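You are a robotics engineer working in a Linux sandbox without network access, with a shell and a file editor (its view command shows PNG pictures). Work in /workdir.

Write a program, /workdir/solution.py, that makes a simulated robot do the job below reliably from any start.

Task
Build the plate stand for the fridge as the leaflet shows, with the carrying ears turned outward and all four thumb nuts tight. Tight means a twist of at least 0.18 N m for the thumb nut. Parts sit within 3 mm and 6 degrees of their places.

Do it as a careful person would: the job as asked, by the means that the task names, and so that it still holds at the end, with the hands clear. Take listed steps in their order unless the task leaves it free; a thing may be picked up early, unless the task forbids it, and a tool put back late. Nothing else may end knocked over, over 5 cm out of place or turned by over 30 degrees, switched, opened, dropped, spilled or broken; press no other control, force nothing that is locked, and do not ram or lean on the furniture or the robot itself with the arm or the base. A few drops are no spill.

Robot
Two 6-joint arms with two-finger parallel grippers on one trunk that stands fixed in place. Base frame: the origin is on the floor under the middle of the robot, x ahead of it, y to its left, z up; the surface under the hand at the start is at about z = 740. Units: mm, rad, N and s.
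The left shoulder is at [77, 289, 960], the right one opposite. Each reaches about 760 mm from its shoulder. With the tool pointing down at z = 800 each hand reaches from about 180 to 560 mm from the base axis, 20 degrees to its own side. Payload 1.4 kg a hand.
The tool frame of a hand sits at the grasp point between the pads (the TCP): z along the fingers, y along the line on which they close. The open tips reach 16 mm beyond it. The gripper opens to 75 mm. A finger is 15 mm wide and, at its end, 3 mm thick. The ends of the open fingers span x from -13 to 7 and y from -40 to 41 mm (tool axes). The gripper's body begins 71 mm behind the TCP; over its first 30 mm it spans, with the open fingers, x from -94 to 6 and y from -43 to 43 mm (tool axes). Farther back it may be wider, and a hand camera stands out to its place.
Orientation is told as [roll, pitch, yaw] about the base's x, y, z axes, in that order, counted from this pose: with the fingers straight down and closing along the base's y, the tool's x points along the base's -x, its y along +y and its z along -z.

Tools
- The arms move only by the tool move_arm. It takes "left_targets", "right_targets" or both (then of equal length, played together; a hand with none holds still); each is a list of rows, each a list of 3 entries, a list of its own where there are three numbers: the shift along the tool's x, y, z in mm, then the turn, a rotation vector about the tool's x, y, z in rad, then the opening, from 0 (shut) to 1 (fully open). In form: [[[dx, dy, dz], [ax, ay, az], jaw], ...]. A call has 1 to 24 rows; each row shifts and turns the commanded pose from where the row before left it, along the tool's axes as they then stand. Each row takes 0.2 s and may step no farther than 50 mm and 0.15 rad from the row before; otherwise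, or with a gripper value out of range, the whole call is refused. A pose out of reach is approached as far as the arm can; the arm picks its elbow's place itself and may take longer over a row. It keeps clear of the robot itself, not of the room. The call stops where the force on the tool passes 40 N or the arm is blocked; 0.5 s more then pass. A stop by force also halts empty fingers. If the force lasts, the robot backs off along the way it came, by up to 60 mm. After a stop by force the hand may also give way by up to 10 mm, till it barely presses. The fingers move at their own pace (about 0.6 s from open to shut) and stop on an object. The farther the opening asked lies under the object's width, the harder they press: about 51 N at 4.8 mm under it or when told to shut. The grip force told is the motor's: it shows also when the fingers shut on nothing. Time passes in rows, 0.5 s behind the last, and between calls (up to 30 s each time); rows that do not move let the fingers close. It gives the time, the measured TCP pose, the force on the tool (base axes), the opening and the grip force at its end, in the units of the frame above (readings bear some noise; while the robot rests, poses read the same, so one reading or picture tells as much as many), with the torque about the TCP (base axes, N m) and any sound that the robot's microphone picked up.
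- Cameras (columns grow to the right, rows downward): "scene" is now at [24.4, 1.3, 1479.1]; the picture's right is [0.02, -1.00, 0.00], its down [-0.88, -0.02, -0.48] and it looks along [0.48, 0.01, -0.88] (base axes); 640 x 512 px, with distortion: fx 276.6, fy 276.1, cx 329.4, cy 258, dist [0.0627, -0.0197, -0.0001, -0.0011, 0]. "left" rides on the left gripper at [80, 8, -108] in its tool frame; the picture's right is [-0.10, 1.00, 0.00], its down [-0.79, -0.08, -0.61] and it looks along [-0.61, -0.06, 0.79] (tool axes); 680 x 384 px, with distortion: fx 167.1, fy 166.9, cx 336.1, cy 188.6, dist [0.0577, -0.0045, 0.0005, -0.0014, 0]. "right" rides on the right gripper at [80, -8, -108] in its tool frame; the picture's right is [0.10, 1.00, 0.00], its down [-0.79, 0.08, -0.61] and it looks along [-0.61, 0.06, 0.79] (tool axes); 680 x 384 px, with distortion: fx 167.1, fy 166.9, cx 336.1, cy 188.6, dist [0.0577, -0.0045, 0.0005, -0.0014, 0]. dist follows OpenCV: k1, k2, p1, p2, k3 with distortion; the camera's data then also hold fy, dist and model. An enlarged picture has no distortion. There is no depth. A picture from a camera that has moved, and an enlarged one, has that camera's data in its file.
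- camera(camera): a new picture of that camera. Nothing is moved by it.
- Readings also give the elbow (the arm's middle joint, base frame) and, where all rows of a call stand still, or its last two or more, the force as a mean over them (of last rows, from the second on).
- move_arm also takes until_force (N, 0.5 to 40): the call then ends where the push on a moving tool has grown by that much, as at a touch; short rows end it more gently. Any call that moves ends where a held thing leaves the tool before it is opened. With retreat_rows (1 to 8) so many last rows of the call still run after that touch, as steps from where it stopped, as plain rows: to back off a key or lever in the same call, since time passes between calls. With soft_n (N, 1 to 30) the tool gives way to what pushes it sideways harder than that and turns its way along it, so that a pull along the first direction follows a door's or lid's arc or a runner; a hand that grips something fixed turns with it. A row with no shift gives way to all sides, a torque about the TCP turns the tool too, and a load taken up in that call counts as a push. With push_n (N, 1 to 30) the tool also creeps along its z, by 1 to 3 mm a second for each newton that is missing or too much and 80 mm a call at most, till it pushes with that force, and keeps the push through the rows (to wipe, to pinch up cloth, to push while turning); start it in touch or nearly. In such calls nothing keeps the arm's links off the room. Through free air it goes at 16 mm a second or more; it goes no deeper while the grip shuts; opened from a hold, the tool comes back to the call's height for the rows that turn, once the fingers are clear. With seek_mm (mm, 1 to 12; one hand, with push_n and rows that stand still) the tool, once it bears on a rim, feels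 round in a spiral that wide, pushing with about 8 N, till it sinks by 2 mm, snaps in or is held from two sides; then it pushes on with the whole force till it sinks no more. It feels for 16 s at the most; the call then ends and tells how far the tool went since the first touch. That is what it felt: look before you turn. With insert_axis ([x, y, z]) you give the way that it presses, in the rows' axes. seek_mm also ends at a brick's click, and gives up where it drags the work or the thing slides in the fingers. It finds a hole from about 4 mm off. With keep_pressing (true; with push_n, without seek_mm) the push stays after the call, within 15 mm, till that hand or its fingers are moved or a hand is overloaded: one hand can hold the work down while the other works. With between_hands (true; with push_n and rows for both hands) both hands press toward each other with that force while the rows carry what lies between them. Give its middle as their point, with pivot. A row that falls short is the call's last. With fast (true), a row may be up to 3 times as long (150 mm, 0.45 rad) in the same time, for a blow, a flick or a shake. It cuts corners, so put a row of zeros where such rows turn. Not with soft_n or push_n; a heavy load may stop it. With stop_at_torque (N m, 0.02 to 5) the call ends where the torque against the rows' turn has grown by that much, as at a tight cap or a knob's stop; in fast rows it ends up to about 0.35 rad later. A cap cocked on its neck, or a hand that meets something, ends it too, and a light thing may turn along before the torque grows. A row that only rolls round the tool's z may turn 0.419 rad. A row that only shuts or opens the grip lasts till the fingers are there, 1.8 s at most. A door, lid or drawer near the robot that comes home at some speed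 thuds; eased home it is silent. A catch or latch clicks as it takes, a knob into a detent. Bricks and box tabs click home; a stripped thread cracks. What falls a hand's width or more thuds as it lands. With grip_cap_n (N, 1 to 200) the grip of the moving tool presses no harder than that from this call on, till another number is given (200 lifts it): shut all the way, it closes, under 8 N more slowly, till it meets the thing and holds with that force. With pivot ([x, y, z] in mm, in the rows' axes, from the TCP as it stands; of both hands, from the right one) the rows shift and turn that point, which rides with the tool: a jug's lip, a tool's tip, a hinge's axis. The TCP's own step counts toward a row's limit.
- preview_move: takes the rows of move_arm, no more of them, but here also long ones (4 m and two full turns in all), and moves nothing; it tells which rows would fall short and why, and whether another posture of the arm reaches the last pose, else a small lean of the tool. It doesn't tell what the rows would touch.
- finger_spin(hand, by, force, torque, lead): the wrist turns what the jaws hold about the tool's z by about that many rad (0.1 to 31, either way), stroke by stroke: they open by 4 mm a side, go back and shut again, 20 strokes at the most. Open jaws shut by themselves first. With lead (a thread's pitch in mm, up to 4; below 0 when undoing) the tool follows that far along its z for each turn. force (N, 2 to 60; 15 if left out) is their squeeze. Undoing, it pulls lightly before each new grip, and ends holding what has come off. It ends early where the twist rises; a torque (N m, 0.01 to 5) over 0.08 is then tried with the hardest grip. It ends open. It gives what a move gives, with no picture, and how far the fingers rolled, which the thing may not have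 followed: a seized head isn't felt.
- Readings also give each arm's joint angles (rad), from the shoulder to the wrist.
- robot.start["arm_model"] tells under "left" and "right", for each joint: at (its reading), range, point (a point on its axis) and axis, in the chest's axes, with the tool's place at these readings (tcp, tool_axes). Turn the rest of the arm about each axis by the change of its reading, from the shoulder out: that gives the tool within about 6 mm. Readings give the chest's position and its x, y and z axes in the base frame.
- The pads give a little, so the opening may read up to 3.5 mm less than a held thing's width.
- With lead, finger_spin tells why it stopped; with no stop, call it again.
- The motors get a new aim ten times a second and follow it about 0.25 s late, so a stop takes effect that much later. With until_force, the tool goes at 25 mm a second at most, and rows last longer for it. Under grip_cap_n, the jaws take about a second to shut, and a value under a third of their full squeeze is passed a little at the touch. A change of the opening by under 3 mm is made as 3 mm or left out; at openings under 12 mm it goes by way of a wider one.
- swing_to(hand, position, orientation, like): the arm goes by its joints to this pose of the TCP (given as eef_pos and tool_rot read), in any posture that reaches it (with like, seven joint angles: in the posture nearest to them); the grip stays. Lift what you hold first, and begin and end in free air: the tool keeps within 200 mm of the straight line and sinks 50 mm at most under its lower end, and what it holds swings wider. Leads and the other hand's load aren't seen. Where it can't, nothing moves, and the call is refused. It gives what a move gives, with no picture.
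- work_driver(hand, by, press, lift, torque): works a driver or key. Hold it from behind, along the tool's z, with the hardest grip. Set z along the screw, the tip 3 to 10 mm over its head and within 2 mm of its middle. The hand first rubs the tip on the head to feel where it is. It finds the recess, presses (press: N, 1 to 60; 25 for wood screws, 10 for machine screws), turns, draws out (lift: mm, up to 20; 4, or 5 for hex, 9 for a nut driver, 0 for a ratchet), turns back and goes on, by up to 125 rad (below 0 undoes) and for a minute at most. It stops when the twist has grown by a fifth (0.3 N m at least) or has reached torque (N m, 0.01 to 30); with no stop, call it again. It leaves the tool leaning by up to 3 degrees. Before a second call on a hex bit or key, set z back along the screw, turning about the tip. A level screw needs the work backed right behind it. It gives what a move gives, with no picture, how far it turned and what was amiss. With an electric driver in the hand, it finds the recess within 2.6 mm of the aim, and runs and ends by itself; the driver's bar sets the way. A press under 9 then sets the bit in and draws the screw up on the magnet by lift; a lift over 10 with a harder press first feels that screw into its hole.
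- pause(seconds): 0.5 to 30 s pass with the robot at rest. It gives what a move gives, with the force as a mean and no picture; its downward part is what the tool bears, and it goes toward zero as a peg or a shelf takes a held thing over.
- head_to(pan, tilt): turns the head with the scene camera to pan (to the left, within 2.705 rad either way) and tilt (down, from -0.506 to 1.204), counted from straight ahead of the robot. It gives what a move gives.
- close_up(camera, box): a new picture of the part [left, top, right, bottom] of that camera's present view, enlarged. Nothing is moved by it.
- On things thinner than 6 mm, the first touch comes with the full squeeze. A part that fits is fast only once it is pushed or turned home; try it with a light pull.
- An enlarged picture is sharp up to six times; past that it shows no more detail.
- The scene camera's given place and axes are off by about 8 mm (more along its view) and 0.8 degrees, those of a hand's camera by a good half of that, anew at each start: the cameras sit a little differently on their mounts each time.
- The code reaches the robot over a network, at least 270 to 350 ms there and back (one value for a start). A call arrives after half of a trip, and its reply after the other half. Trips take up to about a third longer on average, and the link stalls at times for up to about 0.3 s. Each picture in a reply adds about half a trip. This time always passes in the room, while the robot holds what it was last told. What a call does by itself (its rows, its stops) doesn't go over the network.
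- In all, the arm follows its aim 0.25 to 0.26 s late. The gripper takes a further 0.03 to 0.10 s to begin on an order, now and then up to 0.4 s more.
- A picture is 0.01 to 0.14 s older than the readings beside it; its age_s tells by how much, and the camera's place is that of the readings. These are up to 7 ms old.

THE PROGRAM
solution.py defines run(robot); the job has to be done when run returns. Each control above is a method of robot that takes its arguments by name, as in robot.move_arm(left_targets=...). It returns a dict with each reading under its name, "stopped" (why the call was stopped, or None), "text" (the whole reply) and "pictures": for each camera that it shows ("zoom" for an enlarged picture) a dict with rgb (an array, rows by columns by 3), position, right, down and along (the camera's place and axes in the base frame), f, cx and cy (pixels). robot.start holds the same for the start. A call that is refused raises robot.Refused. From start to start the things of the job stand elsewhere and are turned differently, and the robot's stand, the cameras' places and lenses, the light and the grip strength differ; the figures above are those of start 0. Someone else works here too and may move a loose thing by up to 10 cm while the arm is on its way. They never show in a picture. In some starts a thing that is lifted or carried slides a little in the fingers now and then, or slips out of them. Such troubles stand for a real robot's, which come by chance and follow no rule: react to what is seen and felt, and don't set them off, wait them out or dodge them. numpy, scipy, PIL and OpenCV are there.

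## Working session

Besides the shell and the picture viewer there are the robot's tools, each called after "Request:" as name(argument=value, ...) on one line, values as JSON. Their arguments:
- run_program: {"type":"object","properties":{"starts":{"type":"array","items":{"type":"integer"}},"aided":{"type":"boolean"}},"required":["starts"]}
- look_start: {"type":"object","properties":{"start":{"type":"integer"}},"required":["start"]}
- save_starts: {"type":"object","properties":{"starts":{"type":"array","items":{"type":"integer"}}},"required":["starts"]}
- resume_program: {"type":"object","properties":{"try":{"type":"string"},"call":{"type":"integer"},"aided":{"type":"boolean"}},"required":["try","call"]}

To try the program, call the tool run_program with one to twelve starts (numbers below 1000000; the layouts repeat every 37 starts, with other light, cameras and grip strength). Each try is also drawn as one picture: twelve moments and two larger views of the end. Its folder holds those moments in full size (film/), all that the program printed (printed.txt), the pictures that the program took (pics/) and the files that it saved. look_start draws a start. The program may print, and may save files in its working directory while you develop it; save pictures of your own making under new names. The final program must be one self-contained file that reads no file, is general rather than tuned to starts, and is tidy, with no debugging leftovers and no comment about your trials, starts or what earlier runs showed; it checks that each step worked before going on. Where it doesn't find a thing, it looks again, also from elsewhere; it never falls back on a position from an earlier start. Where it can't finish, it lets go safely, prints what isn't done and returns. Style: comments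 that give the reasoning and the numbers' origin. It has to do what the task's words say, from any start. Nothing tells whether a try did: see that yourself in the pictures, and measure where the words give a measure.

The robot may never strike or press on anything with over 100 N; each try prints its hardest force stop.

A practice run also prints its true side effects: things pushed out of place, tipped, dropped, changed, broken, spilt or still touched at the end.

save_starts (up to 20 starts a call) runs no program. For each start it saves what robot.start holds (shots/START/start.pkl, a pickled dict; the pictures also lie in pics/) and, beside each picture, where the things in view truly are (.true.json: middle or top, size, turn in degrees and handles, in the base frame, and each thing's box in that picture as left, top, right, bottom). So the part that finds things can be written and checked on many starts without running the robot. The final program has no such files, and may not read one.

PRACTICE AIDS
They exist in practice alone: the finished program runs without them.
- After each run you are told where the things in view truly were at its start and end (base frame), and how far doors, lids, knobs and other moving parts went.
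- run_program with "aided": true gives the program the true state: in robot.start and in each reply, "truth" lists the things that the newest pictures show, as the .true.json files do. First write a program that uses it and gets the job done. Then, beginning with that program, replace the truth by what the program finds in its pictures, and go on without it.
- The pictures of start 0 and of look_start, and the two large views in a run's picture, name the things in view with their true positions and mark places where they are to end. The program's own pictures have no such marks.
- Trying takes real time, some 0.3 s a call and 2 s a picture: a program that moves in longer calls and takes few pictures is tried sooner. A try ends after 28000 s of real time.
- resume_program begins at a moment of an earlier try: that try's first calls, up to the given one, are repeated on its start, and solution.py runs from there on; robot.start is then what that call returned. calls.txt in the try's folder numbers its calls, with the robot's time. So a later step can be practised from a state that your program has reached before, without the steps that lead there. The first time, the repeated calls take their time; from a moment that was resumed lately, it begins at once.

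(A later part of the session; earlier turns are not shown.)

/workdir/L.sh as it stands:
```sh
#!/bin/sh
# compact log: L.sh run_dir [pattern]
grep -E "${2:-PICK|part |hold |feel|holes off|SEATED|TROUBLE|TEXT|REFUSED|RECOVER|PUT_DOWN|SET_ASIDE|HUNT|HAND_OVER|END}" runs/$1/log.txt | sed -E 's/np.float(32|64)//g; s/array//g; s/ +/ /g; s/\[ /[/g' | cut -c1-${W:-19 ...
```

```bash
cd /workdir && W=260 ./L.sh 013_start0 "PICK|part |SEATED|TROUBLE|TEXT|REFUSED|RECOVER|PUT_DOWN|SET_ASIDE|HUNT|CLOSER|END|STATE"; echo;  W=260 ./L.sh 013_start1 "PICK|part |SEATED|TROUBLE|TEXT|REFUSED|RECOVER|PUT_DOWN|SET_ASIDE|HUNT|CLOSER|END|STATE"
```

```text
[30 t79] STATE saved; cpu 29
[51 t155] CLOSER [488.86 227.48 761.16] [('ba', 502, 311, 762, 0, 0.92), ('ba', 631, 370, 747, 1, 0.88), ('ba', 396, 291, 762, 2, 0.82), ('ba', 449, 307, 761, 2, 0.72)]
[51 t155] STATE saved; cpu 51
[53 t165] CLOSER [386.86 164.44 762.03] [('ba', 394, 296, 762, 0, 0.91), ('ba', 446, 317, 761, 1, 0.73), ('ba', 563, -76, 752, 91, 0.72), ('ba', 502, 311, 762, 0, 0.92), ('ea', 299, 190, 753, 174, 0.73), ('th', 304, 157, 761, 92, 0.81), ('th', 438, 172, 761, 9
[53 t165] STATE saved; cpu 67
[55 t184] CLOSER [492.64 176.26 761.03] [('ba', 502, 318, 761, 1, 0.81), ('ba', 449, 308, 762, 2, 0.79), ('ba', 396, 297, 762, 2, 0.68), ('ba', 563, -76, 752, 91, 0.72), ('ea', 299, 190, 753, 174, 0.73), ('th', 304, 157, 761, 92, 0.81), ('th', 438, 172, 761, 9
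[55 t184] STATE saved; cpu 83
[55 t184] SET_ASIDE
[55 t184] PICK left bar [396.28 297.06 762.33]
[57 t208] part bar [394.07 303.07 761.84] moved [-2.21 6.02 -0.49] tilt 2 0.98 err [-9.93 8.07 -0.16] tilt 0 dyaw 0.8
[62 t218] PUT_DOWN
[68 t232] STATE saved; cpu 90
[68 t232] SET_ASIDE
[68 t232] PICK left bar [448.07 309.93 760.06]
[70 t240] part bar [447.29 305.95 761.55] moved [-0.78 -3.98 1.48] tilt 1 0.99 err [-10.71 4.95 -0.45] tilt 0 dyaw 0.3
[75 t249] PUT_DOWN
[81 t263] STATE saved; cpu 95
[81 t263] SET_ASIDE
[81 t263] PICK left bar [501.16 311.19 760.63]
[84 t278] part bar [501.9 316.78 761.69] moved [0.74 5.59 1.06] tilt 0 0.98 err [-10.1 10.78 -0.31] tilt 0 dyaw 0.8
[89 t286] PUT_DOWN
[96 t306] STATE saved; cpu 106
[96 t306] PICK left thumb nut [488.86 227.48 761.16]
[98 t312] TROUBLE in see_part the thumb nut isn't where it was [0.3 0.11 0.64 0.27 0.16 0.24]
[98 t312] RECOVER
[102 t318] STATE saved; cpu 119
[102 t318] PICK right thumb nut [425.51 -271.94 758.2 ]
[104 t334] TROUBLE in see_part the thumb nut isn't where it was [0.3 0.87 0.39 0.71 0.4 ]
[104 t334] RECOVER
[108 t339] STATE saved; cpu 130
[110 t356] CLOSER [275.91 151.76 762.08] [('ba', 513, 25, 745, 1, 0.83), ('ba', 221, 248, 744, 2, 0.63), ('ea', 300, 191, 761, 1, 0.68), ('th', 303, 155, 762, 101, 0.79), ('th', 438, 172, 761, 92, 0.81)]
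[110 t356] STATE saved; cpu 139
[110 t356] HUNT
[113 t374] CLOSER [630. -320. 740.] [('sh', 488, -415, 778, 0, 0.79), ('sh', 645, -359, 769, 0, 0.73), ('sh', 606, -195, 769, 0, 0.64), ('ba', 513, 25, 745, 1, 0.83), ('ba', 221, 248, 744, 2, 0.63), ('lo', 526, -415, 784, 0, 0.7), ('lo', 528, -358, 786, 0, 0.6
[113 t374] STATE saved; cpu 146
[113 t374] HUNT
[115 t385] CLOSER [460. -320. 740.] [('sh', 487, -415, 777, 0, 0.84), ('sh', 604, -194, 768, 0, 0.8), ('sh', 514, -179, 750, 93, 0.62), ('sh', 645, -359, 769, 0, 0.73), ('ba', 513, 25, 745, 1, 0.83), ('ba', 221, 248, 744, 2, 0.63), ('lo', 531, -249, 786, 0, 0.
[115 t385] STATE saved; cpu 155
[115 t385] HUNT
[118 t402] CLOSER [290. 320. 740.] [('sh', 487, -415, 777, 0, 0.84), ('sh', 604, -194, 768, 0, 0.8), ('sh', 645, -359, 769, 0, 0.73), ('sh', 514, -179, 750, 93, 0.62), ('ba', 221, 282, 744, 0, 0.99), ('ba', 293, 482, 743, 2, 0.66), ('ba', 513, 25, 745, 1, 0.83
[118 t402] STATE saved; cpu 166
[118 t402] HUNT
[120 t416] CLOSER [460. 320. 740.] [('sh', 487, -415, 777, 0, 0.84), ('sh', 604, -194, 768, 0, 0.8), ('sh', 645, -359, 769, 0, 0.73), ('sh', 514, -179, 750, 93, 0.62), ('ba', 221, 282, 744, 0, 0.99), ('ba', 513, 25, 745, 1, 0.83), ('ba', 293, 482, 743, 2, 0.66
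[120 t416] STATE saved; cpu 173
[120 t416] HUNT
[123 t431] CLOSER [630. -160. 740.] [('sh', 518, -178, 751, 84, 0.66), ('sh', 487, -415, 777, 0, 0.84), ('sh', 645, -359, 769, 0, 0.73), ('sh', 604, -194, 768, 0, 0.8), ('ba', 221, 282, 744, 0, 0.99), ('ba', 293, 482, 743, 2, 0.66), ('ba', 513, 25, 745, 1, 0.8
[123 t431] STATE saved; cpu 181
[123 t431] HUNT
[125 t445] CLOSER [460. 0. 740.] [('sh', 487, -415, 777, 0, 0.84), ('sh', 604, -194, 768, 0, 0.8), ('sh', 645, -359, 769, 0, 0.73), ('sh', 518, -178, 751, 84, 0.66), ('ba', 518, 24, 744, 0, 0.84), ('ba', 221, 282, 744, 0, 0.99), ('ba', 293, 482, 743, 2, 0.66),
[125 t445] STATE saved; cpu 185
[125 t445] HUNT
[127 t452] CLOSER [460. -160. 740.] [('sh', 518, -177, 749, 91, 0.97), ('sh', 604, -194, 768, 0, 0.8), ('sh', 645, -359, 769, 0, 0.73), ('sh', 487, -415, 777, 0, 0.84), ('ba', 520, 22, 745, 2, 0.84), ('ba', 221, 282, 744, 0, 0.99), ('ba', 293, 482, 743, 2, 0.6
[127 t452] STATE saved; cpu 193
[127 t452] HUNT
[129 t465] CLOSER [630. -480. 740.] [('sh', 643, -362, 770, 1, 0.79), ('sh', 518, -177, 749, 91, 0.97), ('sh', 487, -415, 777, 0, 0.84), ('sh', 604, -194, 768, 0, 0.8), ('ba', 221, 282, 744, 0, 0.99), ('ba', 520, 22, 745, 2, 0.84), ('ba', 293, 482, 743, 2, 0.6
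[129 t465] STATE saved; cpu 199
[129 t465] HUNT
[131 t476] CLOSER [290. -320. 740.] [('sh', 518, -177, 749, 91, 0.97), ('sh', 487, -415, 777, 0, 0.84), ('sh', 604, -194, 768, 0, 0.8), ('sh', 643, -362, 770, 1, 0.79), ('ba', 221, 282, 744, 0, 0.99), ('ba', 520, 22, 745, 2, 0.84), ('ba', 293, 482, 743, 2, 0.6
[131 t476] STATE saved; cpu 208
[131 t476] HUNT
[135 t495] CLOSER [290. 0. 740.] [('sh', 518, -177, 749, 91, 0.97), ('sh', 487, -415, 777, 0, 0.84), ('sh', 604, -194, 768, 0, 0.8), ('sh', 643, -362, 770, 1, 0.79), ('ba', 221, 282, 744, 0, 0.99), ('ba', 520, 22, 745, 2, 0.84), ('ba', 293, 482, 743, 2, 0.66),
[135 t495] STATE saved; cpu 213
[135 t495] HUNT
[139 t513] CLOSER [630. 0. 740.] [('sh', 487, -415, 777, 0, 0.84), ('sh', 604, -194, 768, 0, 0.8), ('sh', 643, -362, 770, 1, 0.79), ('sh', 518, -177, 749, 91, 0.97), ('ba', 520, 23, 744, 0, 0.92), ('ba', 496, -89, 745, 179, 0.77), ('ba', 221, 282, 744, 0, 0.99
[139 t513] STATE saved; cpu 222
[139 t513] HUNT
[142 t531] CLOSER [460. -480. 740.] [('sh', 518, -177, 749, 91, 0.97), ('sh', 604, -194, 768, 0, 0.8), ('sh', 487, -415, 777, 0, 0.84), ('sh', 643, -362, 770, 1, 0.79), ('ba', 221, 282, 744, 0, 0.99), ('ba', 520, 23, 744, 0, 0.92), ('ba', 496, -89, 745, 179, 0
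[142 t531] STATE saved; cpu 232
[142 t531] HUNT
[145 t549] CLOSER [630. 160. 740.] [('sh', 518, -177, 749, 91, 0.97), ('sh', 487, -415, 777, 0, 0.84), ('sh', 604, -194, 768, 0, 0.8), ('sh', 643, -362, 770, 1, 0.79), ('ba', 519, 24, 745, 0, 0.99), ('ba', 221, 282, 744, 0, 0.99), ('ba', 496, -89, 745, 179, 0.
[145 t549] STATE saved; cpu 238
[145 t549] HUNT
[148 t563] CLOSER [290. -160. 740.] [('ri', 317, -290, 754, 0, 0.76), ('sh', 518, -177, 749, 91, 0.97), ('sh', 487, -415, 777, 0, 0.84), ('sh', 604, -194, 768, 0, 0.8), ('sh', 643, -362, 770, 1, 0.79), ('ba', 221, 282, 744, 0, 0.99), ('ba', 519, 24, 745, 0, 0.
[148 t563] STATE saved; cpu 245
[148 t563] HUNT
[151 t579] CLOSER [630. 320. 740.] [('ri', 317, -290, 754, 0, 0.76), ('sh', 518, -177, 749, 91, 0.97), ('sh', 487, -415, 777, 0, 0.84), ('sh', 604, -194, 768, 0, 0.8), ('sh', 643, -362, 770, 1, 0.79), ('ba', 631, 372, 750, 3, 0.8), ('ba', 221, 282, 744, 0, 0.9
[151 t579] STATE saved; cpu 250
[151 t579] HUNT
[153 t587] CLOSER [290. 480. 740.] [('ri', 317, -290, 754, 0, 0.76), ('sh', 518, -177, 749, 91, 0.97), ('sh', 487, -415, 777, 0, 0.84), ('sh', 604, -194, 768, 0, 0.8), ('sh', 643, -362, 770, 1, 0.79), ('ba', 221, 282, 744, 0, 0.99), ('ba', 519, 24, 745, 0, 0.9
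[153 t587] STATE saved; cpu 256
[153 t587] HUNT
[155 t597] CLOSER [460. 480. 740.] [('ri', 317, -290, 754, 0, 0.76), ('sh', 518, -177, 749, 91, 0.97), ('sh', 487, -415, 777, 0, 0.84), ('sh', 604, -194, 768, 0, 0.8), ('sh', 643, -362, 770, 1, 0.79), ('ba', 357, 482, 744, 1, 0.71), ('ba', 221, 282, 744, 0, 0.
[155 t597] STATE saved; cpu 260
[155 t597] HUNT
[157 t605] CLOSER [630. 480. 740.] [('ri', 317, -290, 754, 0, 0.76), ('sh', 518, -177, 749, 91, 0.97), ('sh', 487, -415, 777, 0, 0.84), ('sh', 604, -194, 768, 0, 0.8), ('sh', 643, -362, 770, 1, 0.79), ('ba', 221, 282, 744, 0, 0.99), ('ba', 519, 24, 745, 0, 0.9
[157 t605] STATE saved; cpu 269
[157 t605] HUNT
[160 t622] CLOSER [290. -480. 740.] [('ri', 315, -292, 753, 0, 0.78), ('sh', 518, -177, 749, 91, 0.97), ('sh', 487, -415, 777, 0, 0.84), ('sh', 604, -194, 768, 0, 0.8), ('sh', 643, -362, 770, 1, 0.79), ('ba', 221, 282, 744, 0, 0.99), ('ba', 519, 24, 745, 0, 0.
[160 t622] STATE saved; cpu 277
[160 t622] HUNT
[160 t622] TROUBLE in advance no thumb nut can be found and taken [0.21 0.26 0.65 0.44 0.34 0.29]
[160 t622] RECOVER
[164 t634] STATE saved; cpu 290
[166 t653] CLOSER [269.09 156.53 760.9 ] [('ri', 315, -292, 753, 0, 0.78), ('sh', 518, -177, 749, 91, 0.97), ('sh', 487, -415, 777, 0, 0.84), ('sh', 604, -194, 768, 0, 0.8), ('sh', 643, -362, 770, 1, 0.79), ('ba', 631, 372, 750, 3, 0.8), ('ba', 357, 482, 744, 
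[166 t653] STATE saved; cpu 300
[166 t653] HUNT
[168 t666] CLOSER [290. 320. 740.] [('ri', 315, -292, 753, 0, 0.78), ('sh', 518, -177, 749, 91, 0.97), ('sh', 487, -415, 777, 0, 0.84), ('sh', 604, -194, 768, 0, 0.8), ('sh', 643, -362, 770, 1, 0.79), ('ba', 222, 282, 744, 1, 0.99), ('ba', 297, 482, 744, 1, 0.
[168 t666] STATE saved; cpu 310
[168 t666] HUNT
[171 t684] CLOSER [460. -320. 740.] [('ri', 315, -292, 753, 0, 0.78), ('sh', 605, -195, 768, 0, 0.82), ('sh', 488, -415, 777, 0, 0.82), ('sh', 643, -362, 770, 1, 0.79), ('sh', 518, -177, 749, 91, 0.97), ('ba', 519, 24, 745, 0, 0.99), ('ba', 222, 282, 744, 1, 0
[171 t684] STATE saved; cpu 318
[171 t684] HUNT
[173 t695] CLOSER [630. -320. 740.] [('ri', 315, -292, 753, 0, 0.78), ('sh', 487, -416, 778, 0, 0.79), ('sh', 644, -362, 768, 0, 0.74), ('sh', 606, -197, 769, 0, 0.65), ('sh', 518, -177, 749, 91, 0.97), ('ba', 519, 24, 745, 0, 0.99), ('ba', 222, 282, 744, 1, 0
[173 t695] STATE saved; cpu 326
[173 t695] HUNT
[176 t711] CLOSER [460. 320. 740.] [('ri', 315, -292, 753, 0, 0.78), ('sh', 518, -177, 749, 91, 0.97), ('sh', 487, -416, 778, 0, 0.79), ('sh', 644, -362, 768, 0, 0.74), ('sh', 606, -197, 769, 0, 0.65), ('ba', 519, 24, 745, 0, 0.99), ('ba', 222, 282, 744, 1, 0.
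[176 t711] STATE saved; cpu 331
[176 t711] PICK left thumb nut [509. 434.06 759.58]
[178 t720] TROUBLE in see_part the thumb nut isn't where it was [0.23 0.48 0.48 0.06 0.05]
[178 t720] RECOVER
[182 t726] STATE saved; cpu 344
[182 t726] HUNT
[184 t742] CLOSER [630. -160. 740.] [('ri', 315, -292, 753, 0, 0.78), ('sh', 518, -176, 750, 91, 0.63), ('sh', 487, -416, 778, 0, 0.79), ('sh', 644, -362, 768, 0, 0.74), ('sh', 606, -197, 769, 0, 0.65), ('ba', 222, 282, 744, 1, 0.99), ('ba', 631, 372, 750, 3, 
[184 t742] STATE saved; cpu 349
[184 t742] HUNT
[187 t756] CLOSER [460. 160. 740.] [('ri', 315, -292, 753, 0, 0.78), ('sh', 487, -416, 778, 0, 0.79), ('sh', 644, -362, 768, 0, 0.74), ('sh', 606, -197, 769, 0, 0.65), ('sh', 518, -176, 750, 91, 0.63), ('ba', 517, 25, 744, 0, 0.88), ('ba', 222, 282, 744, 1, 0.
[187 t756] STATE saved; cpu 356
[187 t756] HUNT
[190 t773] CLOSER [460. 0. 740.] [('ri', 315, -292, 753, 0, 0.78), ('sh', 487, -416, 778, 0, 0.79), ('sh', 644, -362, 768, 0, 0.74), ('sh', 606, -197, 769, 0, 0.65), ('sh', 518, -176, 750, 91, 0.63), ('ba', 519, 24, 744, 0, 0.85), ('ba', 222, 282, 744, 1, 0.99
[190 t773] STATE saved; cpu 357
[190 t773] HUNT
[192 t778] CLOSER [290. -320. 740.] [('ri', 317, -292, 754, 0, 0.67), ('sh', 487, -416, 778, 0, 0.79), ('sh', 644, -362, 768, 0, 0.74), ('sh', 606, -197, 769, 0, 0.65), ('sh', 518, -176, 750, 91, 0.63), ('ba', 222, 282, 744, 1, 0.99), ('ba', 519, 24, 744, 0, 0
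[192 t778] STATE saved; cpu 363
[192 t778] HUNT
[194 t787] CLOSER [460. -160. 740.] [('ri', 317, -292, 754, 0, 0.67), ('sh', 516, -175, 749, 90, 0.94), ('sh', 644, -362, 768, 0, 0.74), ('sh', 606, -197, 769, 0, 0.65), ('sh', 487, -416, 778, 0, 0.79), ('ba', 517, 21, 744, 2, 0.83), ('ba', 222, 282, 744, 1, 0
[194 t787] STATE saved; cpu 368
[194 t787] HUNT
[196 t797] CLOSER [630. -480. 740.] [('ri', 317, -292, 754, 0, 0.67), ('sh', 643, -362, 769, 1, 0.77), ('sh', 516, -175, 749, 90, 0.94), ('sh', 487, -416, 778, 0, 0.79), ('sh', 606, -197, 769, 0, 0.65), ('ba', 222, 282, 744, 1, 0.99), ('ba', 517, 21, 744, 2, 0
[196 t797] STATE saved; cpu 369
[196 t797] HUNT
[199 t808] CLOSER [630. 320. 740.] [('ri', 317, -292, 754, 0, 0.67), ('sh', 516, -175, 749, 90, 0.94), ('sh', 487, -416, 778, 0, 0.79), ('sh', 643, -362, 769, 1, 0.77), ('sh', 606, -197, 769, 0, 0.65), ('ba', 631, 372, 751, 3, 0.81), ('ba', 222, 282, 744, 1, 0
[199 t808] STATE saved; cpu 372
[199 t808] HUNT
[201 t816] CLOSER [290. 0. 740.] [('ri', 317, -292, 754, 0, 0.67), ('sh', 516, -175, 749, 90, 0.94), ('sh', 487, -416, 778, 0, 0.79), ('sh', 643, -362, 769, 1, 0.77), ('sh', 606, -197, 769, 0, 0.65), ('ba', 222, 282, 744, 1, 0.99), ('ba', 517, 21, 744, 2, 0.83
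[201 t816] STATE saved; cpu 375
[201 t816] HUNT
[205 t832] CLOSER [630. 0. 740.] [('ri', 317, -292, 754, 0, 0.67), ('sh', 487, -416, 778, 0, 0.79), ('sh', 643, -362, 769, 1, 0.77), ('sh', 606, -197, 769, 0, 0.65), ('sh', 516, -175, 749, 90, 0.94), ('ba', 521, 31, 745, 0, 0.78), ('ba', 497, -95, 745, 179, 0.
[205 t832] STATE saved; cpu 384
[205 t832] HUNT
[208 t851] CLOSER [630. 160. 740.] [('ri', 317, -292, 754, 0, 0.67), ('sh', 516, -175, 749, 90, 0.94), ('sh', 487, -416, 778, 0, 0.79), ('sh', 643, -362, 769, 1, 0.77), ('sh', 606, -197, 769, 0, 0.65), ('ba', 519, 24, 745, 0, 0.98), ('ba', 222, 282, 744, 1, 0.
[208 t851] STATE saved; cpu 389
[208 t851] HUNT
[211 t865] CLOSER [460. -480. 740.] [('ri', 317, -292, 754, 0, 0.67), ('sh', 652, -338, 749, 89, 0.62), ('sh', 516, -175, 749, 90, 0.94), ('sh', 606, -197, 769, 0, 0.65), ('sh', 487, -416, 778, 0, 0.79), ('ba', 222, 282, 744, 1, 0.99), ('ba', 519, 24, 745, 0, 
[211 t865] STATE saved; cpu 394
[211 t865] HUNT
[213 t876] CLOSER [290. -160. 740.] [('ri', 317, -289, 753, 0, 0.77), ('sh', 516, -175, 749, 90, 0.94), ('sh', 487, -416, 778, 0, 0.79), ('sh', 606, -197, 769, 0, 0.65), ('sh', 652, -338, 749, 89, 0.62), ('ba', 222, 282, 744, 1, 0.99), ('ba', 519, 24, 745, 0, 
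[213 t876] STATE saved; cpu 399
[213 t876] HUNT
[216 t890] CLOSER [290. 480. 740.] [('ri', 317, -289, 753, 0, 0.77), ('sh', 516, -175, 749, 90, 0.94), ('sh', 487, -416, 778, 0, 0.79), ('sh', 606, -197, 769, 0, 0.65), ('sh', 652, -338, 749, 89, 0.62), ('ba', 298, 481, 743, 1, 0.65), ('ba', 222, 282, 744, 1, 
[216 t890] STATE saved; cpu 403
[216 t890] HUNT
[218 t897] CLOSER [460. 480. 740.] [('ri', 317, -289, 753, 0, 0.77), ('sh', 516, -175, 749, 90, 0.94), ('sh', 487, -416, 778, 0, 0.79), ('sh', 606, -197, 769, 0, 0.65), ('sh', 652, -338, 749, 89, 0.62), ('ba', 222, 282, 744, 1, 0.99), ('ba', 519, 24, 745, 0, 0
[218 t897] STATE saved; cpu 405
[218 t897] HUNT
[220 t903] CLOSER [630. 480. 740.] [('ri', 317, -289, 753, 0, 0.77), ('sh', 516, -175, 749, 90, 0.94), ('sh', 487, -416, 778, 0, 0.79), ('sh', 606, -197, 769, 0, 0.65), ('sh', 652, -338, 749, 89, 0.62), ('ba', 628, 366, 753, 3, 0.7), ('ba', 222, 282, 744, 1, 0
[220 t903] STATE saved; cpu 409
[220 t903] HUNT
[223 t914] CLOSER [290. -480. 740.] [('ri', 313, -294, 754, 1, 0.7), ('sh', 516, -175, 749, 90, 0.94), ('sh', 487, -416, 778, 0, 0.79), ('sh', 606, -197, 769, 0, 0.65), ('sh', 652, -338, 749, 89, 0.62), ('ba', 222, 282, 744, 1, 0.99), ('ba', 519, 24, 745, 0, 0
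[223 t914] STATE saved; cpu 415
[223 t914] HUNT
[223 t914] TROUBLE in advance no thumb nut can be found and taken [0.25 0.18 0.45 0.45 0.27 0.27]
[223 t914] RECOVER
[227 t925] STATE saved; cpu 433
< truncated lines 164-193 >
... [('ri', 313, -294, 754, 1, 0.7), ('sh', 488, -416, 778, 0, 0.81), ('sh', 604, -194, 768, 0, 0.8), ('sh', 645, -362, 768, 0, 0.73), ('sh', 518, -178, 751, 84, 0.66), ('ba', 517, 24, 744, 0, 0.87), ('ba', 222, 282, 744, 1, 0.9
[259 t1130] STATE saved; cpu 558
[259 t1130] HUNT
[261 t1145] END cpu 561 106 pics

[29 t74] STATE saved; cpu 35
[29 t74] SET_ASIDE
[29 t74] PICK left ear [354.22 110.03 760.1 ]
[31 t95] part ear [353.69 111.13 758.57] moved [-0.53 1.1 -1.53] tilt 11 0.73 err [4.69 -1.87 -0.43] tilt 11 dyaw -0.8
[36 t104] PUT_DOWN
[62 t165] PICK left thumb nut [335.34 600.81 756.25]
[64 t191] TROUBLE in see_part the thumb nut isn't where it was [0.16 0.28 0.24 0.24 0.28]
[64 t191] RECOVER
[68 t197] STATE saved; cpu 78
[68 t197] PICK left thumb nut [330.29 687.69 759.08]
[70 t222] TROUBLE in see_part the thumb nut isn't where it was [0.15 0.43 0.25 0.27 0.35]
[70 t222] RECOVER
[74 t227] STATE saved; cpu 95
[74 t227] HUNT
[76 t248] CLOSER [460. 320. 740.] [('ba', 494, 249, 760, 0, 0.9), ('ba', 548, 251, 759, 0, 0.9), ('ba', 440, 231, 760, 0, 0.64), ('ea', 417, 469, 747, 0, 0.89), ('th', 577, 165, 758, 46, 0.7), ('th', 462, 371, 760, 66, 0.65)]
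[76 t248] STATE saved; cpu 106
[76 t248] PICK left thumb nut [462.28 371.57 760.38]
[78 t263] part thumb nut [466.55 356. 755.92] moved [4.27 -15.57 -4.45] tilt 43 0.59 
[78 t263] TROUBLE in pick the thumb nut can't be taken as it lies [0.19 0.59 0.44 0.29 0.29]
[78 t263] RECOVER
[82 t268] STATE saved; cpu 123
[82 t268] PICK right thumb nut [338.78 -287.94 756.26]
[84 t288] part thumb nut [336.71 -288.18 758.91] moved [-2.07 -0.23 2.65] tilt 1 0.93 
[96 t310] TEXT SPIN start hole [-119.8 46.97 188.57] q6 0.41 F [0.2 0.8 3.5] None
[97 t371] TEXT finger_spin time: 371.2 | left_eef_pos: [323.7, 399.5, 1163.9] | left_contact_force: [0.4, 0.4, 0.7] | left_mean force: [0.11, 0.19, 0.17] | left_wrist_torque: [-0.05, 0.03, -0.04] | left_opening: 40.6 | left_gripper_force: 0.1 | right_eef_pos: 
[97 t371] TEXT keys {'stopped': None, 'time': 371.2, 'fingers rolled': 6.301, 'strokes': 4}
[98 t371] TEXT SPIN 0 hole [-119.72 43.51 182.36] q6 0.33 F [-0.8 0.2 -1.4] None
[99 t413] TEXT finger_spin time: 413.4 | left_eef_pos: [323.5, 399.5, 1164.1] | left_contact_force: [-0.1, -0.5, -0.6] | left_mean force: [0.14, 0.19, 0.05] | left_wrist_torque: [-0.04, 0.02, 0.05] | left_opening: 40.6 | left_gripper_force: 0.2 | right_eef_pos
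[99 t413] TEXT keys {'stopped': None, 'time': 413.4, 'fingers rolled': 6.301, 'strokes': 3}
[100 t413] TEXT SPIN 1 hole [-120.02 45.67 175.33] q6 0.31 F [-1.9 -0.8 0.2] None
[101 t446] TEXT finger_spin time: 446.2 | left_eef_pos: [323.3, 399.5, 1164.2] | left_contact_force: [0.7, 0.6, -0.2] | left_mean force: [0.08, -0.01, 0.21] | left_wrist_torque: [-0.04, -0.01, 0.0] | left_opening: 40.6 | left_gripper_force: 0.1 | right_eef_pos
[101 t446] TEXT keys {'stopped': None, 'time': 446.2, 'fingers rolled': 6.301, 'strokes': 3}
[102 t446] TEXT SPIN 2 hole [-120.34 46.29 172.23] q6 0.30 F [-0.5 0. -1. ] None
[103 t509] TEXT finger_spin time: 509.1 | left_eef_pos: [323.2, 399.5, 1164.4] | left_contact_force: [0.4, -0.2, -0.3] | left_mean force: [0.15, -0.03, 0.07] | left_wrist_torque: [-0.05, -0.03, 0.03] | left_opening: 40.6 | left_gripper_force: 0.0 | right_eef_p
[103 t509] TEXT keys {'stopped': None, 'time': 509.1, 'fingers rolled': 1.955, 'strokes': 3}
[104 t509] TEXT SPIN 3 hole [-119.24 46.93 160.8 ] q6 1.94 F [0.5 0.2 1. ] None
[105 t574] TEXT finger_spin time: 573.6 | left_eef_pos: [323.0, 399.6, 1164.5] | left_contact_force: [0.3, -0.2, -0.3] | left_mean force: [0.03, -0.04, 0.05] | left_wrist_torque: [-0.04, -0.02, -0.01] | left_opening: 40.6 | left_gripper_force: 0.2 | right_eef_
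[105 t574] TEXT keys {'stopped': None, 'time': 573.6, 'fingers rolled': 3.107, 'strokes': 3}
[106 t574] TEXT SPIN 4 hole [-122.65 46.86 154.36] q6 1.51 F [1.7 0. -0.1] None
[107 t653] TEXT finger_spin time: 652.6 | left_eef_pos: [322.9, 399.7, 1164.5] | left_contact_force: [0.0, 0.4, -0.4] | left_mean force: [-0.19, -0.04, -0.04] | left_wrist_torque: [-0.01, 0.01, 0.0] | left_opening: 40.6 | left_gripper_force: 0.0 | right_eef_po
[107 t653] TEXT keys {'stopped': None, 'time': 652.6, 'fingers rolled': 9.599, 'strokes': 4}
[108 t653] TEXT SPIN 5 hole [-121.35 46.38 148.82] q6 1.64 F [0.3 0.7 -0.7] None
[109 t743] TEXT finger_spin time: 743.0 | left_eef_pos: [322.8, 399.8, 1164.5] | left_contact_force: [-0.9, -0.1, -1.1] | left_mean force: [-0.22, -0.04, 0.04] | left_wrist_torque: [0.0, 0.0, 0.0] | left_opening: 40.6 | left_gripper_force: 0.0 | right_eef_pos:
[109 t743] TEXT keys {'stopped': None, 'time': 743.0, 'fingers rolled': 4.992, 'strokes': 4}
[110 t743] TEXT SPIN 6 hole [-124.91 46.51 128.78] q6 1.63 F [-0.2 0.1 -0.5] None
[112 t747] STATE saved; cpu 125
[112 t747] SET_ASIDE
[112 t747] PICK left bar [494.2 249.78 760.31]
[116 t761] part bar [494.29 248.78 761.32] moved [0.09 -1.01 1.01] tilt 1 0.95 err [5.29 -5.22 -0.68] tilt 0 dyaw -1.1
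[121 t770] PUT_DOWN
[127 t783] STATE saved; cpu 130
[127 t783] PICK left thumb nut [466.55 356. 755.92]
[129 t789] TROUBLE in see_part the thumb nut isn't where it was [0.09 0.08 0.16 0.08 0.08]
[129 t789] RECOVER
[133 t794] STATE saved; cpu 148
[135 t814] CLOSER [508.61 600.78 756.18] [('ea', 417, 469, 747, 0, 0.89), ('th', 577, 165, 758, 46, 0.7)]
[135 t814] STATE saved; cpu 165
[135 t814] HUNT
[137 t835] CLOSER [460. 320. 740.] [('ba', 548, 250, 760, 0, 0.91), ('ea', 417, 468, 747, 0, 0.88), ('th', 577, 165, 758, 46, 0.7)]
[137 t835] STATE saved; cpu 174
[137 t835] HUNT
[140 t853] CLOSER [630. -320. 740.] [('sh', 534, -448, 777, 0, 0.81), ('sh', 672, -278, 768, 0, 0.65), ('sh', 682, -364, 768, 0, 0.63), ('ba', 548, 250, 760, 0, 0.91), ('lo', 589, -470, 786, 1, 0.86), ('lo', 589, -306, 783, 0, 0.78), ('lo', 589, -361, 783, 0, 
[140 t853] STATE saved; cpu 178
[140 t853] PICK right thumb nut [451.9 -411.62 756.39]
[142 t860] part thumb nut [448.1 -412.96 760.15] moved [-3.79 -1.34 3.75] tilt 1 0.84 
[155 t886] TEXT SPIN start hole [-119.11 -44.82 195.21] q6 -1.87 F [1.2 1.3 6.1] None
[156 t949] TEXT finger_spin time: 949.4 | left_eef_pos: [326.0, 400.7, 1161.4] | left_contact_force: [0.5, -0.8, 0.1] | left_mean force: [0.19, -0.13, 0.26] | left_wrist_torque: [-0.05, 0.01, 0.02] | left_opening: 75.0 | left_gripper_force: 0.1 | right_eef_pos
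[156 t949] TEXT keys {'stopped': None, 'time': 949.4, 'fingers rolled': 4.852, 'strokes': 4}
[157 t949] TEXT SPIN 0 hole [-120.95 -44.47 177.27] q6 1.45 F [1.2 0.8 1.3] None
[158 t1015] TEXT finger_spin time: 1015.0 | left_eef_pos: [325.9, 400.6, 1161.7] | left_contact_force: [-0.1, 0.2, -0.8] | left_mean force: [0.07, -0.08, 0.36] | left_wrist_torque: [-0.01, 0.03, 0.05] | left_opening: 75.0 | left_gripper_force: 0.1 | right_eef_
[158 t1015] TEXT keys {'stopped': None, 'time': 1015.0, 'fingers rolled': 1.588, 'strokes': 2}
[159 t1015] TEXT SPIN 1 hole [-120.89 -44.4 166.76] q6 1.57 F [1.4 0.7 -1.4] None
[160 t1085] TEXT finger_spin time: 1084.7 | left_eef_pos: [325.9, 400.6, 1162.0] | left_contact_force: [0.9, -0.7, 0.6] | left_mean force: [0.07, 0.01, 0.01] | left_wrist_torque: [-0.02, -0.03, -0.02] | left_opening: 75.0 | left_gripper_force: 0.0 | right_eef_
[160 t1085] TEXT keys {'stopped': None, 'time': 1084.7, 'fingers rolled': 0.75, 'strokes': 3}
[161 t1085] TEXT SPIN 2 hole [-118.7 -43.78 152.71] q6 1.95 F [0.8 0. 1. ] None
[162 t1154] TEXT finger_spin time: 1153.7 | left_eef_pos: [325.9, 400.4, 1162.3] | left_contact_force: [-0.5, 0.3, -0.1] | left_mean force: [0.36, -0.13, 0.04] | left_wrist_torque: [0.01, 0.01, -0.02] | left_opening: 75.0 | left_gripper_force: 0.0 | right_eef_
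[162 t1154] TEXT keys {'stopped': None, 'time': 1153.7, 'fingers rolled': 1.868, 'strokes': 3}
[163 t1154] TEXT SPIN 3 hole [-119.66 -40.25 133.47] q6 1.52 F [1.8 1.3 -1.3] None
[165 t1158] STATE saved; cpu 180
[169 t1167] CLOSER [508.61 600.78 756.18] [('sh', 647, 625, 760, 80, 0.75), ('sh', 534, -448, 777, 0, 0.81), ('sh', 672, -278, 768, 0, 0.65), ('sh', 682, -364, 768, 0, 0.63), ('ba', 548, 250, 760, 0, 0.91), ('lo', 589, -470, 786, 1, 0.86), ('lo', 589, -306, 78
[169 t1167] STATE saved; cpu 194
[169 t1167] HUNT
[172 t1190] CLOSER [630. -320. 740.] [('sh', 535, -447, 777, 0, 0.8), ('sh', 673, -277, 769, 0, 0.73), ('sh', 683, -364, 768, 0, 0.67), ('sh', 647, 625, 760, 80, 0.75), ('ba', 548, 250, 760, 0, 0.91), ('lo', 589, -414, 786, 0, 0.82), ('lo', 589, -470, 786, 1, 
[172 t1190] STATE saved; cpu 202
[172 t1190] HUNT
[175 t1206] CLOSER [460. 320. 740.] [('sh', 535, -447, 777, 0, 0.8), ('sh', 647, 625, 760, 80, 0.75), ('sh', 673, -277, 769, 0, 0.73), ('sh', 683, -364, 768, 0, 0.67), ('ba', 547, 251, 759, 0, 0.9), ('ba', 439, 248, 760, 0, 0.81), ('lo', 589, -414, 786, 0, 0.8
[175 t1206] STATE saved; cpu 212
[175 t1206] HUNT
[178 t1225] CLOSER [630. -480. 740.] [('sh', 670, -283, 769, 1, 0.71), ('sh', 647, 625, 760, 80, 0.75), ('sh', 535, -447, 777, 0, 0.8), ('sh', 683, -364, 768, 0, 0.67), ('ba', 547, 251, 759, 0, 0.9), ('ba', 439, 248, 760, 0, 0.81), ('lo', 592, -359, 783, 2, 0.
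[178 t1225] STATE saved; cpu 215
[178 t1225] HUNT
[181 t1237] CLOSER [460. 160. 740.] [('sh', 535, -447, 777, 0, 0.8), ('sh', 647, 625, 760, 80, 0.75), ('sh', 670, -283, 769, 1, 0.71), ('sh', 683, -364, 768, 0, 0.67), ('ba', 441, 247, 761, 0, 0.98), ('ba', 457, -55, 744, 1, 0.83), ('ba', 547, 251, 759, 0, 0.9
[181 t1237] STATE saved; cpu 225
[181 t1237] HUNT
[184 t1255] CLOSER [460. -320. 740.] [('sh', 647, 625, 760, 80, 0.75), ('sh', 670, -283, 769, 1, 0.71), ('sh', 683, -364, 768, 0, 0.67), ('sh', 535, -447, 777, 0, 0.8), ('ba', 441, 247, 761, 0, 0.98), ('ba', 547, 251, 759, 0, 0.9), ('ba', 457, -55, 744, 1, 0.8
[184 t1255] STATE saved; cpu 246
[184 t1255] PICK right thumb nut [451.23 -495.55 757.5 ]
[186 t1280] part thumb nut [446.68 -497.56 760.19] moved [-4.55 -2.02 2.69] tilt 1 0.80 
[191 t1288] PUT_DOWN
[197 t1304] STATE saved; cpu 251
[197 t1304] PICK left thumb nut [540. -0. 747.5]
[200 t1317] part thumb nut [538.62 -0.86 750.61] moved [-1.38 -0.86 3.11] tilt 1 0.81 
[205 t1325] PUT_DOWN
[212 t1342] STATE saved; cpu 255
[212 t1342] PICK left thumb nut [280. 420. 747.5]
[214 t1345] part thumb nut [271.94 415.95 751.64] moved [-8.06 -4.05 4.14] tilt 3 0.89 
[226 t1369] TEXT SPIN start hole [117.93 46.76 189.16] q6 1.68 F [2.1 -1.1 0.7] None
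[227 t1433] TEXT finger_spin time: 1433.3 | left_eef_pos: [286.4, 87.9, 929.9] | left_contact_force: [1.0, -1.3, -0.1] | left_mean force: [1.57, -1.53, 0.46] | left_wrist_torque: [0.0, 0.03, 0.0] | left_opening: 75.0 | left_gripper_force: 0.1 | right_eef_pos: 
[227 t1433] TEXT keys {'stopped': None, 'time': 1433.3, 'fingers rolled': 4.294, 'strokes': 4}
[228 t1433] TEXT SPIN 0 hole [118.01 47.7 169.5 ] q6 -1.81 F [1. -1.3 -0.1] None
[229 t1499] TEXT finger_spin time: 1499.4 | left_eef_pos: [285.6, 87.6, 915.2] | left_contact_force: [0.4, 1.0, -0.6] | left_mean force: [0.47, -0.4, -0.09] | left_wrist_torque: [-0.06, 0.02, 0.0] | left_opening: 75.0 | left_gripper_force: 0.0 | right_eef_pos:
[229 t1499] TEXT keys {'stopped': None, 'time': 1499.4, 'fingers rolled': 1.92, 'strokes': 3}
[230 t1499] TEXT SPIN 1 hole [117.7 48.23 154.6 ] q6 -1.75 F [0.4 1. -0.6] None
[231 t1576] TEXT finger_spin time: 1576.4 | left_eef_pos: [282.7, 85.2, 894.8] | left_contact_force: [0.7, -0.4, -0.1] | left_mean force: [0.06, -0.03, 0.25] | left_wrist_torque: [-0.02, 0.01, -0.03] | left_opening: 74.6 | left_gripper_force: 0.0 | right_eef_p
[231 t1576] TEXT keys {'stopped': None, 'time': 1576.4, 'fingers rolled': 0.052, 'strokes': 3}
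[232 t1576] TEXT SPIN 2 hole [115.65 51.75 135.16] q6 -2.09 F [0.7 -0.4 -0.1] None
[233 t1644] TEXT finger_spin time: 1644.0 | left_eef_pos: [286.7, 86.8, 890.3] | left_contact_force: [-1.4, 0.1, -0.2] | left_mean force: [-0.3, 0.58, 0.33] | left_wrist_torque: [-0.01, -0.03, 0.03] | left_opening: 74.6 | left_gripper_force: 0.1 | right_eef_po
[233 t1644] TEXT keys {'stopped': None, 'time': 1644.0, 'fingers rolled': 2.81, 'strokes': 3}
[234 t1644] TEXT SPIN 3 hole [116.56 46.42 129.46] q6 -1.60 F [-1.4 0.1 -0.2] None
[236 t1648] STATE saved; cpu 258
[236 t1648] HUNT
[241 t1665] CLOSER [630. -320. 740.] [('sh', 534, -448, 777, 0, 0.81), ('sh', 683, -365, 768, 0, 0.69), ('sh', 673, -279, 769, 0, 0.67), ('sh', 647, 625, 760, 80, 0.75), ('ba', 441, 247, 761, 0, 0.98), ('ba', 547, 251, 759, 0, 0.9), ('ba', 457, -55, 744, 1, 0.
[241 t1665] STATE saved; cpu 274
[241 t1665] HUNT
[243 t1684] CLOSER [460. -320. 740.] [('ri', 359, -405, 754, 5, 0.77), ('sh', 647, 625, 760, 80, 0.75), ('sh', 683, -365, 768, 0, 0.69), ('sh', 673, -279, 769, 0, 0.67), ('sh', 534, -448, 777, 0, 0.81), ('ba', 441, 247, 761, 0, 0.98), ('ba', 547, 251, 759, 0, 
[243 t1684] STATE saved; cpu 291
[243 t1684] HUNT
[245 t1703] CLOSER [630. -480. 740.] [('ri', 359, -405, 754, 5, 0.77), ('sh', 647, 625, 760, 80, 0.75), ('sh', 534, -448, 777, 0, 0.81), ('sh', 683, -365, 768, 0, 0.69), ('sh', 673, -279, 769, 0, 0.67), ('ba', 441, 247, 761, 0, 0.98), ('ba', 547, 251, 759, 0, 
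[245 t1703] STATE saved; cpu 309
[245 t1703] HUNT
[248 t1730] CLOSER [460. 320. 740.] [('ri', 359, -405, 754, 5, 0.77), ('sh', 534, -448, 777, 0, 0.81), ('sh', 647, 625, 760, 80, 0.75), ('sh', 683, -365, 768, 0, 0.69), ('sh', 673, -279, 769, 0, 0.67), ('ba', 619, 107, 749, 178, 1.0), ('ba', 548, 252, 761, 1, 
[248 t1730] STATE saved; cpu 332
[248 t1730] HUNT
[250 t1755] CLOSER [460. 160. 740.] [('ri', 359, -405, 754, 5, 0.77), ('sh', 534, -448, 777, 0, 0.81), ('sh', 647, 625, 760, 80, 0.75), ('sh', 683, -365, 768, 0, 0.69), ('sh', 673, -279, 769, 0, 0.67), ('ba', 440, 265, 762, 0, 0.84), ('ba', 459, -57, 746, 1, 0
[250 t1755] STATE saved; cpu 349
[250 t1755] HUNT
[252 t1775] CLOSER [630. 320. 740.] [('ri', 359, -405, 754, 5, 0.77), ('sh', 534, -448, 777, 0, 0.81), ('sh', 647, 625, 760, 80, 0.75), ('sh', 683, -365, 768, 0, 0.69), ('sh', 673, -279, 769, 0, 0.67), ('ba', 604, 274, 760, 1, 0.77), ('ba', 619, 107, 749, 178,
[252 t1775] STATE saved; cpu 356
[252 t1775] HUNT
[254 t1787] CLOSER [630. 160. 740.] [('ri', 359, -405, 754, 5, 0.77), ('sh', 534, -448, 777, 0, 0.81), ('sh', 647, 625, 760, 80, 0.75), ('sh', 683, -365, 768, 0, 0.69), ('sh', 673, -279, 769, 0, 0.67), ('ba', 607, 261, 760, 1, 0.8), ('ba', 551, 261, 761, 1, 0.
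[254 t1787] STATE saved; cpu 376
[254 t1787] HUNT
[257 t1815] CLOSER [460. -480. 740.] [('ri', 359, -405, 754, 5, 0.77), ('sh', 647, 625, 760, 80, 0.75), ('sh', 683, -365, 768, 0, 0.69), ('sh', 673, -279, 769, 0, 0.67), ('sh', 534, -448, 777, 0, 0.81), ('ba', 619, 107, 749, 178, 1.0), ('ba', 440, 265, 762, 0,
[257 t1815] STATE saved; cpu 385
[257 t1815] HUNT
[260 t1832] CLOSER [460. 480. 740.] [('ri', 359, -405, 754, 5, 0.77), ('sh', 534, -448, 777, 0, 0.81), ('sh', 647, 625, 760, 80, 0.75), ('sh', 683, -365, 768, 0, 0.69), ('sh', 673, -279, 769, 0, 0.67), ('ba', 547, 253, 762, 0, 0.88), ('ba', 619, 107, 749, 178,
[260 t1832] STATE saved; cpu 409
[260 t1832] SET_ASIDE
[260 t1832] PICK left bar [547.64 253.86 762.71]
[261 t1832] END cpu 415 99 pics
```

```bash
cd /workdir && grep "TEXT finger_spin" runs/013_start1/log.txt | sed -E 's/left_eef.*right_eef/right_eef/' | head -7 | cut -c1-700; grep "TEXT finger_spin" runs/013_start1/log.txt | sed -E 's/left_eef.*right_gripper_force//' | tail -8 | cut -c1-400; ls runs/013_start1/ov | grep spin | head -20
```

```text
[97 t371]   TEXT finger_spin time: 371.2 | right_eef_pos: [292.3, -161.2, 944.8] | right_contact_force: [-0.8, 0.2, -1.4] | right_mean force: [-0.83, -0.27, -0.23] | right_wrist_torque: [0.01, -0.01, 0.0] | right_opening: 74.6 | right_gripper_force: 0.0 |  | fingers rolled: 6.301 | strokes: 4
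[99 t413]   TEXT finger_spin time: 413.4 | right_eef_pos: [290.3, -161.4, 937.8] | right_contact_force: [-1.9, -0.8, 0.2] | right_mean force: [-0.69, -0.51, -0.61] | right_wrist_torque: [-0.03, -0.03, 0.03] | right_opening: 61.0 | right_gripper_force: 0.0 |  | fingers rolled: 6.301 | strokes: 3
[101 t446]   TEXT finger_spin time: 446.2 | right_eef_pos: [289.6, -161.8, 934.7] | right_contact_force: [-0.5, 0.0, -1.0] | right_mean force: [0.19, 0.13, -0.14] | right_wrist_torque: [-0.05, 0.02, 0.05] | right_opening: 40.8 | right_gripper_force: 0.0 |  | fingers rolled: 6.301 | strokes: 3
[103 t509]   TEXT finger_spin time: 509.1 | right_eef_pos: [288.6, -160.0, 923.1] | right_contact_force: [0.5, 0.2, 1.0] | right_mean force: [0.29, -0.51, 0.79] | right_wrist_torque: [0.03, -0.02, 0.02] | right_opening: 75.0 | right_gripper_force: 0.0 |  | fingers rolled: 1.955 | strokes: 3
[105 t574]   TEXT finger_spin time: 573.6 | right_eef_pos: [288.8, -163.6, 916.6] | right_contact_force: [1.7, 0.0, -0.1] | right_mean force: [1.14, 0.5, 0.41] | right_wrist_torque: [0.07, 0.0, 0.0] | right_opening: 74.8 | right_gripper_force: 0.0 |  | fingers rolled: 3.107 | strokes: 3
[107 t653]   TEXT finger_spin time: 652.6 | right_eef_pos: [289.5, -161.6, 911.1] | right_contact_force: [0.3, 0.7, -0.7] | right_mean force: [1.64, 0.64, 0.73] | right_wrist_torque: [-0.03, 0.02, 0.01] | right_opening: 75.0 | right_gripper_force: 0.1 |  | fingers rolled: 9.599 | strokes: 4
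[109 t743]   TEXT finger_spin time: 743.0 | right_eef_pos: [289.3, -165.4, 891.0] | right_contact_force: [-0.2, 0.1, -0.5] | right_mean force: [0.08, 0.09, 0.49] | right_wrist_torque: [-0.05, -0.01, 0.01] | right_opening: 75.0 | right_gripper_force: 0.0 |  | fingers rolled: 4.992 | strokes: 4
[156 t949]   TEXT finger_spin time: 949.4 | : 0.1 |  | fingers rolled: 4.852 | strokes: 4
[158 t1015]   TEXT finger_spin time: 1015.0 | : 0.1 |  | fingers rolled: 1.588 | strokes: 2
[160 t1085]   TEXT finger_spin time: 1084.7 | : 0.0 |  | fingers rolled: 0.75 | strokes: 3
[162 t1154]   TEXT finger_spin time: 1153.7 | : 0.1 |  | fingers rolled: 1.868 | strokes: 3
[227 t1433]   TEXT finger_spin time: 1433.3 | : 0.0 |  | fingers rolled: 4.294 | strokes: 4
[229 t1499]   TEXT finger_spin time: 1499.4 | : 0.1 |  | fingers rolled: 1.92 | strokes: 3
[231 t1576]   TEXT finger_spin time: 1576.4 | : 0.1 |  | fingers rolled: 0.052 | strokes: 3
[233 t1644]   TEXT finger_spin time: 1644.0 | : 0.0 |  | fingers rolled: 2.81 | strokes: 3
0096_spin.jpg
0098_spin.jpg
0100_spin.jpg
0102_spin.jpg
0104_spin.jpg
0106_spin.jpg
0108_spin.jpg
0110_spin.jpg
0155_spin.jpg
0157_spin.jpg
0159_spin.jpg
0161_spin.jpg
0163_spin.jpg
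0226_spin.jpg
0228_spin.jpg
0230_spin.jpg
0232_spin.jpg
0234_spin.jpg
```

```bash
cd /workdir && cat mont.py; cd runs/013_start1/ov; python3 /workdir/mont.py /workdir/tmp/m.jpg 3 0.7 0096_spin.jpg 0098_spin.jpg 0100_spin.jpg 0102_spin.jpg 0104_spin.jpg 0110_spin.jpg 0155_spin.jpg 0157_spin.jpg 0226_spin.jpg; grep -E "^\[(8[4-9]|9[0-6]) " ../log.txt | grep -E "hold|holes|feel" | cut -c1-160
```

```text
import sys
from PIL import Image
def mont(files,out,cols=2,scale=1.0):
    ims=[Image.open(f).convert('RGB') for f in files]
    ims=[i.resize((int(i.width*scale),int(i.height*scale)),Image.LANCZOS) for i in ims]
    w=max(i.width for i in ims);h=max(i.height for i in ims)
    rows=(len(ims)+cols-1)//cols
    M=Image.new('RGB',(w*cols,h*rows))
    for k,i in enumerate(ims): M.paste(i,((k%cols)*w,(k//cols)*h))
    M.save(out)
if __name__=='__main__':
    mont(sys.argv[4:],sys.argv[1],int(sys.argv[2]),float(sys.argv[3]))
[89 t297]   hold right 25.7 good 0.79 n 147 vs grip [ 0.71 -0.3  -0.5  -0.88 -1.76  0.03] 
[91 t301]   hold right 25.7 good 0.95 n 146 vs grip [ 1.06 -0.33 -1.07 -1.02 -1.84  0.03] 
[92 t301]     holes off [ 1.77 -1.4 ] z [212.96] tilt 0.1 
[94 t304]     holes off [0.32 1.42] z [197.3] tilt 0.3 
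[95 t310]   feel 1.2 off [-3.21  1.29  2.82] F [0.2 0.8 3.5]
```

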